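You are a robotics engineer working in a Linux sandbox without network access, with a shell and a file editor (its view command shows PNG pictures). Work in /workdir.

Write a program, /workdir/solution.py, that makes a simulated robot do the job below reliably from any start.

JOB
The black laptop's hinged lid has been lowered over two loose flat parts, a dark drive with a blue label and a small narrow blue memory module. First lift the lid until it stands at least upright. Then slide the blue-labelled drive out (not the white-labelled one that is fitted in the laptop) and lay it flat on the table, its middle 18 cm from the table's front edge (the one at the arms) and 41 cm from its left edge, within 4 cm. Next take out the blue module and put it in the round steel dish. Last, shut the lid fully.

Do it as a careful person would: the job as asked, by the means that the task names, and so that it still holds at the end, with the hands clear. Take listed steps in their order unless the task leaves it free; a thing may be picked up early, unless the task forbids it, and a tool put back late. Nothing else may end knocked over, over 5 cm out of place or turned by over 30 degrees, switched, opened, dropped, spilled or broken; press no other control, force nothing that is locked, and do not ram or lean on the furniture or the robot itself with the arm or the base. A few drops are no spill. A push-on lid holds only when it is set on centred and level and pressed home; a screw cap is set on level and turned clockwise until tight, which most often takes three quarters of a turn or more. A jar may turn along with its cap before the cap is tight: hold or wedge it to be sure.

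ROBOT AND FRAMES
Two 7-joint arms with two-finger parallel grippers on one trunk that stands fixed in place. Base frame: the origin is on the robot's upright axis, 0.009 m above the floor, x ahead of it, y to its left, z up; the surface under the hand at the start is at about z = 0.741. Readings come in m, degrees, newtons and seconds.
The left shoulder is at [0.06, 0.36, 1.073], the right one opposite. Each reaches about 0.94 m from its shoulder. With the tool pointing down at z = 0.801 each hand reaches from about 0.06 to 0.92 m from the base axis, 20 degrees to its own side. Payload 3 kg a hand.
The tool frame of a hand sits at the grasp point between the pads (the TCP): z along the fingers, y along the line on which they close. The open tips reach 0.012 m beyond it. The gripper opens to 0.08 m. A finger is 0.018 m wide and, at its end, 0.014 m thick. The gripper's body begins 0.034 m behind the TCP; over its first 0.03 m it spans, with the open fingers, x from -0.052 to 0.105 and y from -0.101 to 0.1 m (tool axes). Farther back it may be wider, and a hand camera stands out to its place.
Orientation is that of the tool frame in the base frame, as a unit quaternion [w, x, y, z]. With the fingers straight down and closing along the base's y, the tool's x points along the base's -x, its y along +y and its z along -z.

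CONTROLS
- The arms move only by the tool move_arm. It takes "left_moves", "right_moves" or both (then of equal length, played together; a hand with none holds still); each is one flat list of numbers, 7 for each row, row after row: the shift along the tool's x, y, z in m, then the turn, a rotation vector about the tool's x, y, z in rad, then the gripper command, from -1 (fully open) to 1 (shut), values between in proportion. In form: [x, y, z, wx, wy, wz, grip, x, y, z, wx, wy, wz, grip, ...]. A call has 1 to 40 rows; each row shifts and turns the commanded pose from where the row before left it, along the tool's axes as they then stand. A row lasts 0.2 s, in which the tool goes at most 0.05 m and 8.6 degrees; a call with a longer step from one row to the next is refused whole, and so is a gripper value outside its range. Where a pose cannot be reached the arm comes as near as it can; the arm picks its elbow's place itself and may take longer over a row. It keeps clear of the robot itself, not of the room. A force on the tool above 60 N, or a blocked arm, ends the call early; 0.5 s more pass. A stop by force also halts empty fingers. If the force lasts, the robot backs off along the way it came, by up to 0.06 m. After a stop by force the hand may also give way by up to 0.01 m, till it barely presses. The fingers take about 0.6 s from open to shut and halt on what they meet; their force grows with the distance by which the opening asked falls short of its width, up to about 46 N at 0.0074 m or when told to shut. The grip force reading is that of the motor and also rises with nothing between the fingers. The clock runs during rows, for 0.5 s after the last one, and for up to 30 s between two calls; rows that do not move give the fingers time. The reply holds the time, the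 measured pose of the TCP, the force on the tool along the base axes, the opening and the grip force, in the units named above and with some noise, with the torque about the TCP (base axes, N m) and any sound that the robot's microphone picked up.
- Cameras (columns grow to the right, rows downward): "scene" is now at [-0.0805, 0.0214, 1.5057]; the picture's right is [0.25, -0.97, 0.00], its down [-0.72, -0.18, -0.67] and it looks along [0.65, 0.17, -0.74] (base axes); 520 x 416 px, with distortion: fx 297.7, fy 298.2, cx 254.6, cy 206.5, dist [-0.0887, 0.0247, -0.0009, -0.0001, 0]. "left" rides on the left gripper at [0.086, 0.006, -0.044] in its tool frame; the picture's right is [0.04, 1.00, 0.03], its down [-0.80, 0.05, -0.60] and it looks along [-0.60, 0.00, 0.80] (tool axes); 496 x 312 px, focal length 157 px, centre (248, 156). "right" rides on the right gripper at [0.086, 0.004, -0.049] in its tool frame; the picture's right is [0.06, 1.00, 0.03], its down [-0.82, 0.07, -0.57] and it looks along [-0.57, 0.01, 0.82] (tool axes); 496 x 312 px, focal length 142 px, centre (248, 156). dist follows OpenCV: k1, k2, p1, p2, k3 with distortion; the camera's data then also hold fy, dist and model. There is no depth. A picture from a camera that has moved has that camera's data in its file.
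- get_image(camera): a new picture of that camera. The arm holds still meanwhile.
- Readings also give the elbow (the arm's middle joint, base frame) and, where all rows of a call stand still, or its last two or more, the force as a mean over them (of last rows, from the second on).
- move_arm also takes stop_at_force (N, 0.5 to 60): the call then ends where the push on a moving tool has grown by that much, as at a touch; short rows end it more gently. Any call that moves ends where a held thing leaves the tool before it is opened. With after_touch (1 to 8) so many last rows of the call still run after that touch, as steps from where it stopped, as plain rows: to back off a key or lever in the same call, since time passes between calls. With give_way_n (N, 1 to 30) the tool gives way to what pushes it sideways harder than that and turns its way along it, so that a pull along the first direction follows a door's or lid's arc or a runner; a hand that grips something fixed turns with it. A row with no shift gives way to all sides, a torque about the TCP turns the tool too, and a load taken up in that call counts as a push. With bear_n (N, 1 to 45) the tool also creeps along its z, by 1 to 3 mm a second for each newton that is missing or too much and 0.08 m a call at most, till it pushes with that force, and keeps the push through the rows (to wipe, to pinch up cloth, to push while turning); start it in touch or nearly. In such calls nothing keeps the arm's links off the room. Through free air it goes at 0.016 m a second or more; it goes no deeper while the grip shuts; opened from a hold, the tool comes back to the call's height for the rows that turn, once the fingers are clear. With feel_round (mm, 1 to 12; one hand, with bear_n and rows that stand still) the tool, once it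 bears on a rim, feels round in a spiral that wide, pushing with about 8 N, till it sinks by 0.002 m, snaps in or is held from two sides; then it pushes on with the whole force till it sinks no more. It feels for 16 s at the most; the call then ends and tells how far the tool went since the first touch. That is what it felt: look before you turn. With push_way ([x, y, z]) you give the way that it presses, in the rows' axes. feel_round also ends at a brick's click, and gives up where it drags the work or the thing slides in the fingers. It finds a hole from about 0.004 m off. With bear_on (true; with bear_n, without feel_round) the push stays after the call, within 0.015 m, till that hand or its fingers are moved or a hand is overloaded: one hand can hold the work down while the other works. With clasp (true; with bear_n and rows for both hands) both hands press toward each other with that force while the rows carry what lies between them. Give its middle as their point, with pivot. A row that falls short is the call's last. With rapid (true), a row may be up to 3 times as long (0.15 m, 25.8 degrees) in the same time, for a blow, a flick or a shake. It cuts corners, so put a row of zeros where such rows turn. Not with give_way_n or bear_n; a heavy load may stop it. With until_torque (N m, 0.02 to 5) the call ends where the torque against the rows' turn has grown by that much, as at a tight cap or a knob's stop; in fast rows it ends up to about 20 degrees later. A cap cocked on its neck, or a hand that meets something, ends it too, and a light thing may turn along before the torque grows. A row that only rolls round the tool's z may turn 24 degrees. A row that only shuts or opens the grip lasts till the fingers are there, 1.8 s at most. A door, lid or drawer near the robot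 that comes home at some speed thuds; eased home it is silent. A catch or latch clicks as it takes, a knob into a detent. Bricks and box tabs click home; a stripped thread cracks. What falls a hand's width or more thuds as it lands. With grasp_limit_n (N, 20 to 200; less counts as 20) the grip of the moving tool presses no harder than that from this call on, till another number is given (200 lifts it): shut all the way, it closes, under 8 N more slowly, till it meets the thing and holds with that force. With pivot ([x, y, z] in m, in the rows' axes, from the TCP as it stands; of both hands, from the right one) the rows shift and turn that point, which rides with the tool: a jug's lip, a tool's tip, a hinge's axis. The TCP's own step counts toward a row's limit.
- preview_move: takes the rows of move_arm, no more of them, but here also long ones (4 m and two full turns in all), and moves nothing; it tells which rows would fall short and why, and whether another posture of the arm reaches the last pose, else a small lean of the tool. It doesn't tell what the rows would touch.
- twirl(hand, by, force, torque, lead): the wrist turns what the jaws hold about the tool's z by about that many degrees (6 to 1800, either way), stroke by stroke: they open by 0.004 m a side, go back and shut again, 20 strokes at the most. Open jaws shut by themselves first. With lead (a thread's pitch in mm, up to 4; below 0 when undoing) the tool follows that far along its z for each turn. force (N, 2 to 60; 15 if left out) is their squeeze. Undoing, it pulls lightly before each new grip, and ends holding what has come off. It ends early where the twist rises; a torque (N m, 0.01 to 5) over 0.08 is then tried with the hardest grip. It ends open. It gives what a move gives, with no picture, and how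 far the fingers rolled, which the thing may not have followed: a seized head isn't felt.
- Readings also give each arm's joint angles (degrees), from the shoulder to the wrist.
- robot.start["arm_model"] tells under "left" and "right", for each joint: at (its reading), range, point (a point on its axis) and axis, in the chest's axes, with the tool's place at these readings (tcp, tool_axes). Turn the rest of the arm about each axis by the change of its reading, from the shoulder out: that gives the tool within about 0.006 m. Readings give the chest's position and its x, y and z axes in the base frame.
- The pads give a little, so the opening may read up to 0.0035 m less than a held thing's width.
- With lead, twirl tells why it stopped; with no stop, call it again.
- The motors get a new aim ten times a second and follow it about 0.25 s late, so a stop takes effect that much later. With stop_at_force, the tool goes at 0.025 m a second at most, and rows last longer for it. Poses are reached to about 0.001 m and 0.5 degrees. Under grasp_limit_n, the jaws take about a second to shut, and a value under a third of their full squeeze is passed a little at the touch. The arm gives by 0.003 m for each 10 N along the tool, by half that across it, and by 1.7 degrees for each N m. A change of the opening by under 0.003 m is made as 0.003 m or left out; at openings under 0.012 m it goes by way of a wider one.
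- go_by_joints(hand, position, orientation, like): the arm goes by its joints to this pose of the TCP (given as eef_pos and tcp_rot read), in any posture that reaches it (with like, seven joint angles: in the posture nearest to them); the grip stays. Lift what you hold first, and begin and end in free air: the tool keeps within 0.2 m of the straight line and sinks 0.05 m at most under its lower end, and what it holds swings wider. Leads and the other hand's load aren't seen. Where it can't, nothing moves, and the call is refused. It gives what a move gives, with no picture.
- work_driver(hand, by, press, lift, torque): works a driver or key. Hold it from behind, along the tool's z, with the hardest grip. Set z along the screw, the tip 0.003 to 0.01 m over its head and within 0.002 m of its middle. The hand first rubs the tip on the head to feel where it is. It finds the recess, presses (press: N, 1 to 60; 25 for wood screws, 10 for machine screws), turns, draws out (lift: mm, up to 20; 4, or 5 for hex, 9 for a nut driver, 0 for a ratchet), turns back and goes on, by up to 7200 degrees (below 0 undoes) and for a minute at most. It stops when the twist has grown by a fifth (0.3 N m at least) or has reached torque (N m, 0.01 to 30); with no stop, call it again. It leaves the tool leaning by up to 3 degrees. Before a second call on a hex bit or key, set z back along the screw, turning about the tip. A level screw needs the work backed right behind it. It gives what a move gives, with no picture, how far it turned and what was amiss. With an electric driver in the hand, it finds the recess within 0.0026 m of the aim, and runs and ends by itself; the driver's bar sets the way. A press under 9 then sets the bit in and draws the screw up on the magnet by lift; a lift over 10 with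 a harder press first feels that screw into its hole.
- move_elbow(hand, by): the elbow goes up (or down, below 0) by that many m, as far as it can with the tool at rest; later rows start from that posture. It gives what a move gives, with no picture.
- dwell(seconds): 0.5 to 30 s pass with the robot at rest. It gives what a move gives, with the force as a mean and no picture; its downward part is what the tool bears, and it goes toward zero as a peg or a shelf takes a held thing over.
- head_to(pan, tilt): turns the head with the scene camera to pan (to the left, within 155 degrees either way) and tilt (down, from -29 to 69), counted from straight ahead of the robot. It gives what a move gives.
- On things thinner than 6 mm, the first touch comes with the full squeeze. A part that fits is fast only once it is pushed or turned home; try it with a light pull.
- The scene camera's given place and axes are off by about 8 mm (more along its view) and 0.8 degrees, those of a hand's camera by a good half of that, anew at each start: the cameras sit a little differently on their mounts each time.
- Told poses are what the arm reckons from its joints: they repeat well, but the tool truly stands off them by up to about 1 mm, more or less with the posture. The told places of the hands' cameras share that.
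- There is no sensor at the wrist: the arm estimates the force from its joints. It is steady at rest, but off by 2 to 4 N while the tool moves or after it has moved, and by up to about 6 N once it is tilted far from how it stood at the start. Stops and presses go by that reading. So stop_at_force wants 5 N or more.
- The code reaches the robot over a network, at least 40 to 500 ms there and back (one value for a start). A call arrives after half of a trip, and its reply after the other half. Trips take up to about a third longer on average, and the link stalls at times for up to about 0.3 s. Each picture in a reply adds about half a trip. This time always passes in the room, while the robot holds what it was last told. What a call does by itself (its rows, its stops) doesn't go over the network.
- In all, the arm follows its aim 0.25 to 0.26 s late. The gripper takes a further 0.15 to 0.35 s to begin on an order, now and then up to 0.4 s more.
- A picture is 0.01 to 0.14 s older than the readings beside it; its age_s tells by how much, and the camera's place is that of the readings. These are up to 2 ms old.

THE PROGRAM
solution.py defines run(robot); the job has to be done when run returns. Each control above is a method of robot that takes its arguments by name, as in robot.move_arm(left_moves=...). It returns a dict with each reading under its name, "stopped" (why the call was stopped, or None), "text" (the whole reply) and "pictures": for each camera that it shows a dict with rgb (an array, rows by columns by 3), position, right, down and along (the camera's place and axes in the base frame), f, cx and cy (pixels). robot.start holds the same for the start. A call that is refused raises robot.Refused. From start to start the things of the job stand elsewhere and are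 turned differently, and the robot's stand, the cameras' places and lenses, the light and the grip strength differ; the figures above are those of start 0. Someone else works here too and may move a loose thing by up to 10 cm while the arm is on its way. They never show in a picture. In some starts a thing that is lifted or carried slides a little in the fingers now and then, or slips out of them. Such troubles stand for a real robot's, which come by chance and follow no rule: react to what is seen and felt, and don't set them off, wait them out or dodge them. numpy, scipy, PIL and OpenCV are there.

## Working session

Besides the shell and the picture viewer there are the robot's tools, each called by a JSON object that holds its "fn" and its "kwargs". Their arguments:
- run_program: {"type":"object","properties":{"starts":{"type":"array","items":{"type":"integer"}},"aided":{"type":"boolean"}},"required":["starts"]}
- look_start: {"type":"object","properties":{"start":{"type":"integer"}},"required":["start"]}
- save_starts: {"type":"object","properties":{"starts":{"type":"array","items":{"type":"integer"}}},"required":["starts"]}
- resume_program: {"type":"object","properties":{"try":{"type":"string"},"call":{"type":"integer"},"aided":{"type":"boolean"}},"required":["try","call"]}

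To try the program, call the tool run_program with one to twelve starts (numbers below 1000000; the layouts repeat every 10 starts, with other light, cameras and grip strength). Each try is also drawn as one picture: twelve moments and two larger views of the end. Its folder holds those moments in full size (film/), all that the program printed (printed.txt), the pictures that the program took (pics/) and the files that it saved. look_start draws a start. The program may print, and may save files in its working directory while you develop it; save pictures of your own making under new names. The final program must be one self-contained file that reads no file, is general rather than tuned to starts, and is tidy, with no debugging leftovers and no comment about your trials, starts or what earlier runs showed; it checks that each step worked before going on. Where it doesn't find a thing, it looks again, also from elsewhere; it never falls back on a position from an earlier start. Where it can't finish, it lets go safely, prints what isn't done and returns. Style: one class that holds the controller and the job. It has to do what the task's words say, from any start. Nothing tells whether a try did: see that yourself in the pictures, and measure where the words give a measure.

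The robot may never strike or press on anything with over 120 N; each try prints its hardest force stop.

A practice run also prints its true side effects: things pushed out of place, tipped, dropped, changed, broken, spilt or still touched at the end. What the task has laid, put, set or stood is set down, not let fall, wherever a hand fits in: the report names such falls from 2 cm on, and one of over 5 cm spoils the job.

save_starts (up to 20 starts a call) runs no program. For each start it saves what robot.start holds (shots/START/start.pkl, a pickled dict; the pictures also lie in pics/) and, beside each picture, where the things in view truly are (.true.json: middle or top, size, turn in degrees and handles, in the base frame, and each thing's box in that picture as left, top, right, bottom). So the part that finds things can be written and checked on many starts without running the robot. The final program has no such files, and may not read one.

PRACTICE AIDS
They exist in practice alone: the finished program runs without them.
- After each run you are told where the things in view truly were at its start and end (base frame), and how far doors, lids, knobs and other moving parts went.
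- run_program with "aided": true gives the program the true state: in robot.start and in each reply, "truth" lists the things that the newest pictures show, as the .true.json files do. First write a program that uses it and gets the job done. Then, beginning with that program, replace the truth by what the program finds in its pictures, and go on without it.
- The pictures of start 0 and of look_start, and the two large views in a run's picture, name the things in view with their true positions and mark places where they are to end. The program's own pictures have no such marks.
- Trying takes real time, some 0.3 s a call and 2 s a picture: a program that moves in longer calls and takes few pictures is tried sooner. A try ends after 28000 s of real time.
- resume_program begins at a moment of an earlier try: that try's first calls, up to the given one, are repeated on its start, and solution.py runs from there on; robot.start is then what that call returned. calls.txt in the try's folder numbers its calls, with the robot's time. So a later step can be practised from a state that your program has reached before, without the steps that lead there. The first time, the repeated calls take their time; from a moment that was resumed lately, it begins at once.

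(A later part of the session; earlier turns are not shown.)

View /workdir/dev/m.png

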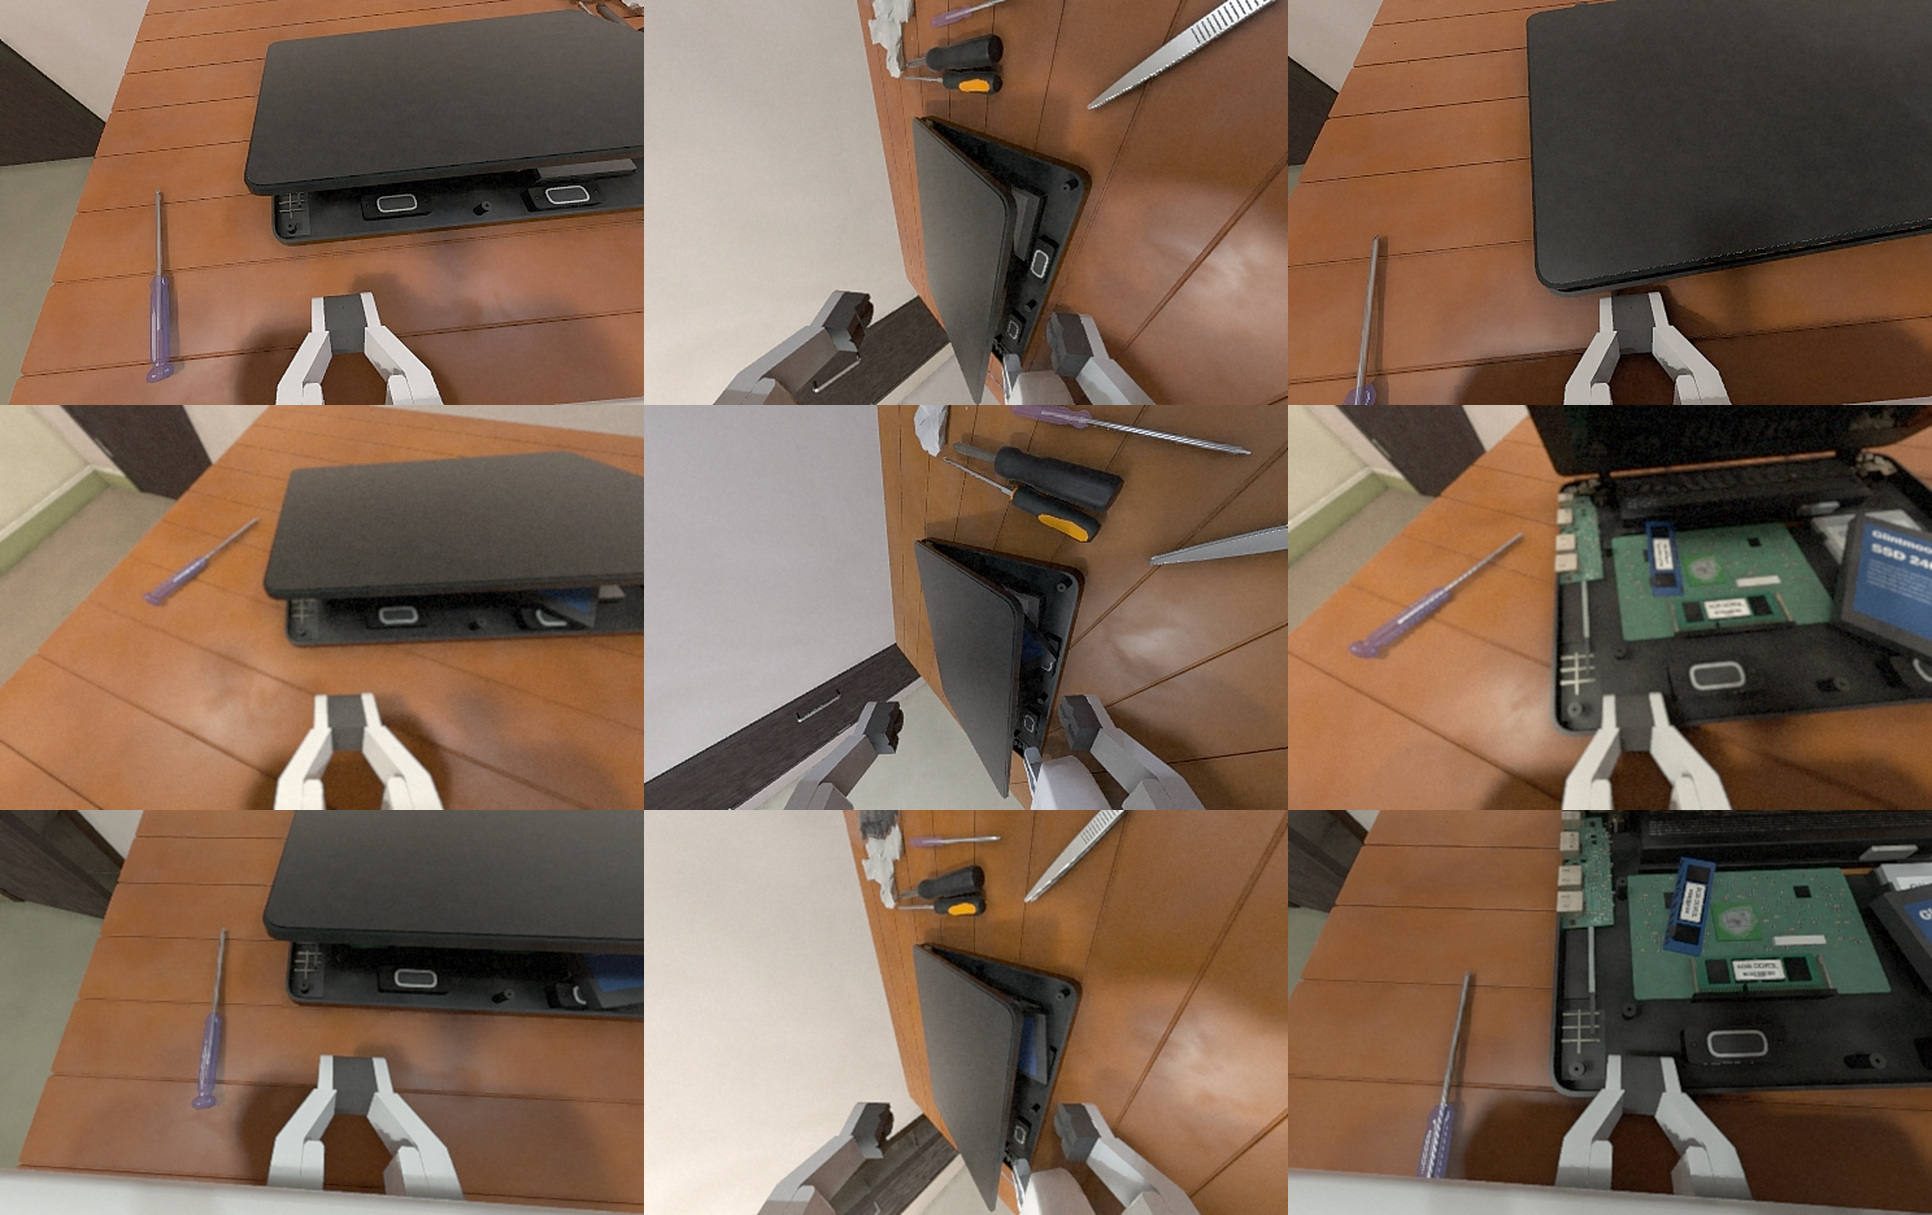

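```bash
cd /workdir; ls; ls dev runs; cat dev/lib.py; cat dev/e4.py
```

```text
dev
pics
runs
shots
solution.py
start0
dev:
e1.py
e2.py
e3.py
e4.py
hold.py
hold2.py
ik1.py
ik2.py
ik3.py
lg.sh
lib.py
m.png
m0.png
m1.png
mont.py
shape.py
tab.py

runs:
002_start1
003_start0
004_start0
005_start0
006_start2
006_start3
007_start1
007_start10
007_start4
007_start5
007_start6
007_start7
007_start8
007_start9
import numpy as np, pickle
from scipy.spatial.transform import Rotation as Rot
def log(*a):
    with open('log.txt','a') as f: print(*a,file=f)
UP=np.array([0,0,1.])
def unit(v):
    v=np.asarray(v,float); return v/np.linalg.norm(v)
def q2R(q): return Rot.from_quat([q[1],q[2],q[3],q[0]]).as_matrix()
def R2q(R):
    x,y,z,w=Rot.from_matrix(R).as_quat(); return [float(w),float(x),float(y),float(z)]
def turn(axis,deg): return Rot.from_rotvec(unit(axis)*np.radians(deg)).as_matrix()
def frame(z,y):
    z=unit(z); y=unit(np.asarray(y,float)-z*np.dot(y,z)); return np.column_stack([np.cross(y,z),y,z])
class Arm:
    def __init__(s,m,chest):
        s.at=np.radians(m['at']); s.lo,s.hi=np.radians(m['range']).T
        s.pt=np.array(m['point'])+chest; s.ax=np.array([unit(a) for a in m['axis']])
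        s.tcp=np.array(m['tcp'])+chest; s.R=np.array(m['tool_axes']).T
    def fk(s,q):
        R=np.eye(3); t=np.zeros(3); P=[];A=[]
        Rs=Rot.from_rotvec(s.ax*(q-s.at)[:,None]).as_matrix()
        for i in range(7):
            P.append(R@s.pt[i]+t); A.append(R@s.ax[i])
            t=t+R@(s.pt[i]-Rs[i]@s.pt[i]); R=R@Rs[i]
        return R@s.tcp+t,R@s.R,np.array(P),np.array(A)
    def ik(s,p,R,q,n=150):
        q=np.array(q,float)
        for k in range(n):
            a,B,P,A=s.fk(q)
            e=np.r_[p-a,0.3*Rot.from_matrix(R@B.T).as_rotvec()]
            if np.linalg.norm(e)<1e-4: break
            J=np.r_[np.cross(A,a-P).T,0.3*A.T]
            dq=J.T@np.linalg.solve(J@J.T+1e-4*np.eye(6),e)
            dq*=min(1,0.2/np.abs(dq).max())
            q=np.clip(q+dq,s.lo,s.hi)
        return q,np.linalg.norm(e)
class Ctl:
    def __init__(s,robot):
        s.r=robot; s.last=robot.start; s.grip={'left':-1.,'right':-1.}; s.th={}; s.note(robot.start); s.n=0
    def note(s,rep):
        t=rep.get('truth')
        if t:
            if isinstance(t,dict): t=t.get('things',t)
            for x in t: s.th[x['name']]=x
        if 'left_eef_pos' in rep: s.last=rep
        return rep
    def pose(s,h): return np.array(s.last[h+'_eef_pos']),q2R(s.last[h+'_tcp_rot'])
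    def rows(s,h,way,grip=None,step=0.045,ang=8.0):
        if grip is not None: s.grip[h]=grip
        p,R=s.pose(h); out=[]
        for p1,R1 in way:
            p1=np.array(p1,float); R1=R if R1 is None else R1
            w=Rot.from_matrix(R.T@R1).as_rotvec()
            n=int(max(1,np.ceil(np.linalg.norm(p1-p)/step),np.ceil(np.degrees(np.linalg.norm(w))/ang)))
            d=(p1-p)/n; dR=Rot.from_rotvec(w/n).as_matrix()
            for i in range(n):
                out.append([*(R.T@d),*(w/n),s.grip[h]]); R=R@dR
            p=p1
        return out
    def go(s,h,way,grip=None,step=0.045,ang=8.0,wait=0,**kw):
        rows=s.rows(h,way,grip,step,ang)+[[0,0,0,0,0,0,s.grip[h]]]*wait
        for i in range(0,len(rows),40):
            rep=s.note(s.r.move_arm(**{h+'_moves':[float(v) for r in rows[i:i+40] for v in r]},**kw))
            if rep['stopped']: break
        p,R=s.pose(h)
        err=(np.round((p-way[-1][0])*1000,1).tolist(), None if way[-1][1] is None else round(float(np.degrees(Rot.from_matrix(R.T@way[-1][1]).magnitude())),1)) if way else None
        log(f"t{rep['time']} {h} p",p,'err',err,'F',rep.get(h+'_mean force',rep[h+'_ft_force']),'w',rep[h+'_grip_width'],rep[h+'_finger_force'],'q',[round(v) for v in rep[h+'_joint angles']],rep['stopped'] or '',rep.get('heard',''),[l for l in rep['text'].split('\n') if not l.startswith(('left','right','time','chest','head'))])
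        return rep
    def joints(s,h,p,R,like):
        rep=s.note(s.r.go_by_joints(hand=h,position=[float(v) for v in p],orientation=R2q(R),like=[float(v) for v in like]))
        log(f"t{rep['time']} {h} joints",s.pose(h)[0]-p,rep[h+'_joint angles'],rep['stopped'])
        return rep
    def pic(s,c,tag=''):
        rep=s.note(s.r.get_image(camera=c)); p=rep['pictures'][c]
        pickle.dump({'pic':p,'truth':dict(s.th),'last':{k:v for k,v in s.last.items() if k!='pictures'}},open(f'p{s.n:02d}_{c}_{tag}.pkl','wb')); s.n+=1
        return p
def run(robot):
    np.set_printoptions(precision=4,suppress=True,linewidth=200)
    c=Ctl(robot)
    S={'left':1,'right':-1}
    def lap():
        lid=c.th['laptop screen lid']; ax=unit(lid['axis']); return ax,np.array(lid['pivot']),np.cross(ax,UP)
    ax,H,back=lap(); zt=H[2]-0.017
    n='left' if np.linalg.norm(H+0.1*ax-[.06,.36,1.07])<np.linalg.norm(H-0.1*ax-[.06,-.36,1.07]) else 'right'
    f='right' if n=='left' else 'left'
    def P(h,a,t,f=-1,w=0.04,lat=0.115,out=0.):
        z=back*np.sin(np.radians(t))-UP*np.cos(np.radians(t)); u=np.cross(z,ax)
        e=-back*np.cos(np.radians(a))+UP*np.sin(np.radians(a)); nn=np.cross(ax,e)
        edge=H+S[h]*lat*ax+0.198*e+(0.007 if f>0 else 0)*nn
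        tip=edge+0.016*(z if (t-(90-a))*f>0 else -e)
        return tip-(0.012+out)*z-f*w*u, frame(z,u*S[h])
    def show(cam,tag):
        c.pic(cam,tag); l=c.th['laptop screen lid']; log('   ',tag,l['now'],l['pivot'],l['axis'])
    Rd=frame(-UP,ax); R0=frame(-UP,[0,1,0])
    home={h:(np.array([0.42,0.36*S[h],zt+0.33]),R0) for h in S}
    robot.head_to(pan=8,tilt=50); show('scene','first')
    c.go('right',[([0.45,-0.2,zt+0.08],R0)]); c.pic('right','calib')
    c.go('right',[([0.45,-0.2,zt+0.03],R0)])
    c.go('right',[([0.45,-0.2,zt],R0)],step=0.003,stop_at_force=6); log('table',zt,c.th['table front strip']['top'])
    c.go('right',[([0.45,-0.2,zt+0.1],R0),home['right']])
    c.go('left',[([0.33,0.2,zt+0.3],R0)]); c.pic('left','corner')
    c.go('left',[([0.42,-0.08,zt+0.2],R0),([0.42,-0.08,zt+0.08],R0)]); c.pic('left','calib')
    c.go('left',[([0.42,-0.08,zt+0.2],R0),home['left']])
    c.go(n,[(H-0.22*back+0.21*UP,Rd)]); show(n,'laptop')
    t=np.radians(54); Rh=frame(back*np.sin(t)-UP*np.cos(t),-ax)
    rim=H-0.194*back+S[n]*0.11*ax-0.003*UP
    ph=rim-Rh@[-0.009,0,0.012]
    c.joints(n,ph-0.08*back+0.17*UP,Rh,[20,20,15,125,-110,45,-35])
    c.go(n,[(ph-0.05*back+0.03*UP,Rh)],grip=1.)
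    show(n,'prehold')
    c.go(n,[(ph-0.02*back+0.012*UP,Rh),(ph+0.01*UP,Rh)],step=0.02)
    c.go(n,[(ph-0.012*UP,Rh)],step=0.003,stop_at_force=6)
    p,R=c.pose(n)
    c.go(n,[],wait=5,bear_n=15,push_way=[float(v) for v in R.T@-UP],bear_on=True)
    c.go(f,[(H-0.27*back+0.2*UP+S[f]*0.2*ax,P(f,0,0)[1]),P(f,11,45,out=0.06)]); show(f,'prelift')
    c.go(f,[P(f,11,45)],step=0.02)
    c.go(f,[P(f,a,45) for a in range(15,66,5)],step=0.012,wait=2); show(n,'half')
    c.go(f,[P(f,60,45),P(f,60,45,out=0.06),(H-0.24*back+0.2*UP+S[f]*0.22*ax,P(f,0,10)[1]),home[f]])
    c.go(n,[(ph+0.025*UP,Rh),(ph-0.08*back+0.2*UP,Rh)],step=0.02)
    c.joints(n,H-0.25*back+0.25*UP+S[n]*0.2*ax,P(n,0,20)[1],[15,25,0,110,-20,35,-45])
    def hold():
        rim=H-0.197*back+S[f]*0.11*ax-0.003*UP
        c.go(f,[(rim+0.12*UP-0.05*back,Rd),(rim+0.05*UP,Rd)],grip=1.); show(f,'hold2')
        c.go(f,[(rim+0.02*UP,Rd)])
        c.go(f,[(rim,Rd)],step=0.003,stop_at_force=6)
        c.go(f,[],wait=5,bear_n=18,bear_on=True)
        return rim
    rim=hold()
    c.go(n,[P(n,58,45,w=.02,out=0.06)],grip=0.); show(n,'prepush')
    c.go(n,[P(n,58,45,w=.02)])
    c.go(n,[P(n,a,45,w=.02) for a in range(63,104,5)],step=0.012,wait=2)
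    p,R=c.pose(n)
    c.go(n,[(p+0.05*UP-0.04*back,R),home[n]],grip=-1.)
    c.go(f,[(rim+0.06*UP,Rd),(rim+0.15*UP-0.05*back,Rd),home[f]],grip=1.); show('scene','open')
    ax,H,back=lap()
    c.go(n,[(H-0.19*back+0.14*UP,Rd)],grip=-1.); show(n,'inside')
    c.go(n,[(H-0.13*back+0.06*UP+S[n]*0.03*ax,Rd)]); show(n,'inside2')
    c.go(n,[(H-0.25*back+0.25*UP+S[n]*0.2*ax,P(n,0,10)[1])])
    rim=hold()
    a0=c.th['laptop screen lid']['now']
    p,R=P(n,a0+3,30,f=1)
    c.go(n,[(p+0.08*UP-0.06*back,R)]); show(n,'preshut')
    c.go(n,[(p+0.03*UP-0.01*back,R)])
    c.go(n,[(p,R)],step=0.01)
    c.go(n,[P(n,a,30,f=1) for a in np.linspace(a0,57,10)],step=0.012,wait=2); show(n,'halfshut')
    c.go(f,[(rim+0.05*UP,Rd),(rim+0.1*UP-0.08*back,Rd),home[f]],grip=1.)
    c.go(n,[P(n,a,np.interp(a,[20,57],[5,30]),f=1) for a in np.linspace(52,7,10)],step=0.012,wait=2)
    c.go(n,[P(n,-3,5,f=1)],step=0.003,stop_at_force=12); show(n,'shut')
    p,R=c.pose(n)
    c.go(n,[(p+0.1*UP,R),(H-0.22*back+0.21*UP,Rd)]); show(n,'end')
    c.go(n,[home[n]]); show('scene','end')
    log(c.th.get('blue memory module'))
```

```bash
cd /workdir; cat dev/lg.sh dev/mont.py; cat dev/hold2.py; ls runs/007_start5 runs/007_start5/film runs/007_start5/pics; cat shots/0/pics/000_scene.true.json | head -c 6000
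```

```text
#!/bin/bash
sed 's/ \[\]$//; s/stopped in row \([0-9]*\)[^:]*: the force on the tool changed by as much.*/STOP\1/; s/, /,/g; s/left/L/; s/right/R/' $1/log.txt | sed -n "${2:-1,\$}p" | cut -c1-${3:-230}
import sys,numpy as np
from PIL import Image
# usage: mont.py out cols scale gamma files...
out,cols,sc,g=sys.argv[1],int(sys.argv[2]),float(sys.argv[3]),float(sys.argv[4])
ims=[Image.open(f).convert('RGB') for f in sys.argv[5:]]
ims=[Image.fromarray((255*(np.asarray(i)/255.)**g).astype('uint8')).resize((int(i.width*sc),int(i.height*sc)),Image.LANCZOS) for i in ims]
w=max(i.width for i in ims);h=max(i.height for i in ims)
M=Image.new('RGB',(w*cols,h*((len(ims)+cols-1)//cols)))
for k,i in enumerate(ims): M.paste(i,((k%cols)*w,(k//cols)*h))
M.save(out)
from hold import *
tip,other,body=hand(.04)
res=[]
for t in range(20,42,3):
  for yaw in range(-20,25,5):
    for roll in range(-40,5,5):
        R=turn(UP,yaw)@turn([0,1,0],-t)@frame(-UP,[0,1,0])@turn(UP,roll)
        T=tip@R.T; c=T.mean(0)
        p=np.array([-.198,-.132,.014+.007*abs(R[2,1])])-c
        B=body@R.T+p; O=other@R.T+p
        cl=min(clear(B[:-4]),clear(O)); bx=clear(B[-4:]); h=B[:,2].min(); side=O[:,2].min()
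        slope=np.degrees(np.arctan2(-R[2,0],-R[0,0]))
        res.append((min(cl,bx,h-.005,side-.015),t,yaw,roll,cl,bx,h,side,slope))
res=np.array(res)
for t in range(20,42,3):
    r=res[res[:,1]==t]; print(r[np.argsort(-r[:,0])[:3]])
runs/007_start5:
calls.txt
film
film.png
log.txt
p00_scene_first.pkl
p01_right_calib.pkl
p02_left_corner.pkl
p03_left_calib.pkl
p04_left_laptop.pkl
p05_left_prehold.pkl
p06_right_prelift.pkl
p07_left_half.pkl
p08_right_hold2.pkl
p09_left_prepush.pkl
p10_scene_open.pkl
p11_left_inside.pkl
p12_left_inside2.pkl
p13_right_hold2.pkl
p14_left_preshut.pkl
p15_left_halfshut.pkl
p16_left_shut.pkl
p17_left_end.pkl
p18_scene_end.pkl
pics
printed.txt
solution.py

runs/007_start5/film:
00_0s.png
01_6s.png
02_20s.png
03_36s.png
04_48s.png
05_59s.png
06_68s.png
07_75s.png
08_88s.png
09_101s.png
10_117s.png
11_119s.png

runs/007_start5/pics:
000_left.json
000_left.png
000_right.json
000_right.png
000_scene.json
000_scene.png
002_scene.json
002_scene.png
004_right.json
004_right.png
010_left.json
010_left.png
013_left.json
013_left.png
017_left.json
017_left.png
020_left.json
020_left.png
027_right.json
027_right.png
031_left.json
031_left.png
038_right.json
038_right.png
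044_left.json
044_left.png
051_scene.json
051_scene.png
053_left.json
053_left.png
056_left.json
056_left.png
060_right.json
060_right.png
066_left.json
066_left.png
071_left.json
071_left.png
076_left.json
076_left.png
079_left.json
079_left.png
081_scene.json
081_scene.png
{"time_s": 0.0, "things": [{"name": "laptop screen lid", "centre": [0.736, 0.162, 0.787], "handles": [[0.658, 0.113, 0.811]], "moves": "turns", "axis": [-0.53, 0.85, 0.0], "pivot": [0.815, 0.211, 0.758], "now": 15.0, "shut_open": [0.0, 130.0], "box": [227, 151, 321, 189]}, {"name": "solid state drive", "centre": [0.745, 0.078, 0.755], "size": [0.07, 0.1, 0.007], "yaw": 166.0, "tilt": 0, "foot_top_z": [0.751, 0.759], "box": [283, 175, 310, 188]}, {"name": "table front strip", "top": [0.43, -0.286, 0.741], "size": [1.24, 0.22], "yaw": -83.0}, {"name": "steel screw dish", "centre": [0.31, 0.231, 0.752], "size": [0.118, 0.115, 0.023], "yaw": -64.0, "tilt": 0, "foot_top_z": [0.741, 0.764], "box": [195, 249, 237, 286]}, {"name": "clear purple screwdriver", "centre": [0.658, 0.37, 0.746], "size": [0.135, 0.014, 0.014], "yaw": 61.0, "tilt": 2, "foot_top_z": [0.737, 0.755], "box": [201, 173, 225, 190]}, {"name": "tweezer leaf", "centre": [0.63, -0.122, 0.746], "moves": "turns", "axis": [-0.79, 0.62, 0.0], "pivot": [0.594, -0.167, 0.742], "now": -0.0, "shut_open": [0.0, 3.0], "box": [332, 199, 360, 223]}, {"name": "green socket board", "centre": [0.694, 0.295, 0.75], "size": [0.031, 0.091, 0.007], "yaw": -58.0, "tilt": 0, "foot_top_z": [0.747, 0.754], "box": [227, 170, 236, 187]}, {"name": "steel tweezers", "centre": [0.633, -0.117, 0.742], "size": [0.125, 0.008, 0.001], "yaw": 52.0, "tilt": 0, "foot_top_z": [0.741, 0.742], "box": [331, 200, 358, 223]}, {"name": "yellow-capped precision screwdriver", "centre":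 [0.709, -0.161, 0.746], "size": [0.105, 0.011, 0.011], "yaw": 30.0, "tilt": 1, "foot_top_z": [0.74, 0.753], "box": [351, 187, 368, 208]}, {"name": "slim pink screwdriver", "centre": [0.732, -0.105, 0.745], "size": [0.124, 0.008, 0.008], "yaw": -164.0, "tilt": 0, "foot_top_z": [0.741, 0.749], "box": [338, 178, 348, 203]}, {"name": "left laptop speaker", "centre": [0.633, 0.168, 0.748], "size": [0.05, 0.018, 0.008], "yaw": -58.0, "tilt": 0, "foot_top_z": [0.744, 0.752], "box": [256, 191, 271, 199]}]}
```

View /workdir/start0/pics/000_scene.png

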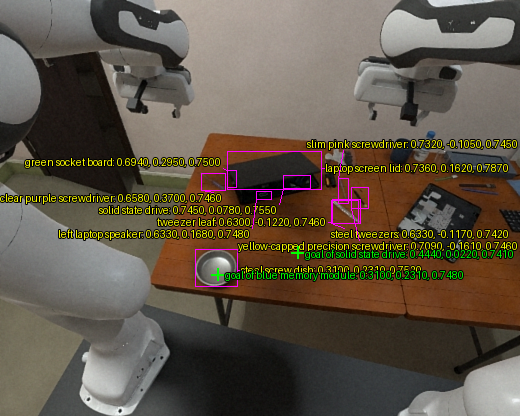

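```bash
cd /workdir; python dev/mont.py dev/m.png 2 1.6 0.6 runs/007_start4/pics/{017_left,020_left,027_right,031_left,053_left,056_left}.png; ls runs/007_start4/pics | head -60 | tr '\n' ' '
```

```text
000_left.json 000_left.png 000_right.json 000_right.png 000_scene.json 000_scene.png 002_scene.json 002_scene.png 004_right.json 004_right.png 010_left.json 010_left.png 013_left.json 013_left.png 017_left.json 017_left.png 021_left.json 021_left.png 027_right.json 027_right.png 032_left.json 032_left.png 039_right.json 039_right.png 045_left.json 045_left.png 052_scene.json 052_scene.png 054_left.json 054_left.png 057_left.json 057_left.png 061_right.json 061_right.png 067_left.json 067_left.png 072_left.json 072_left.png 077_left.json 077_left.png 080_left.json 080_left.png 082_scene.json 082_scene.png Traceback (most recent call last):
  File "/workdir/dev/mont.py", line 5, in <module>
    ims=[Image.open(f).convert('RGB') for f in sys.argv[5:]]
         ~~~~~~~~~~^^^
    fp = builtins.open(filename, "rb")
FileNotFoundError: [Errno 2] No such file or directory: 'runs/007_start4/pics/020_left.png'
```

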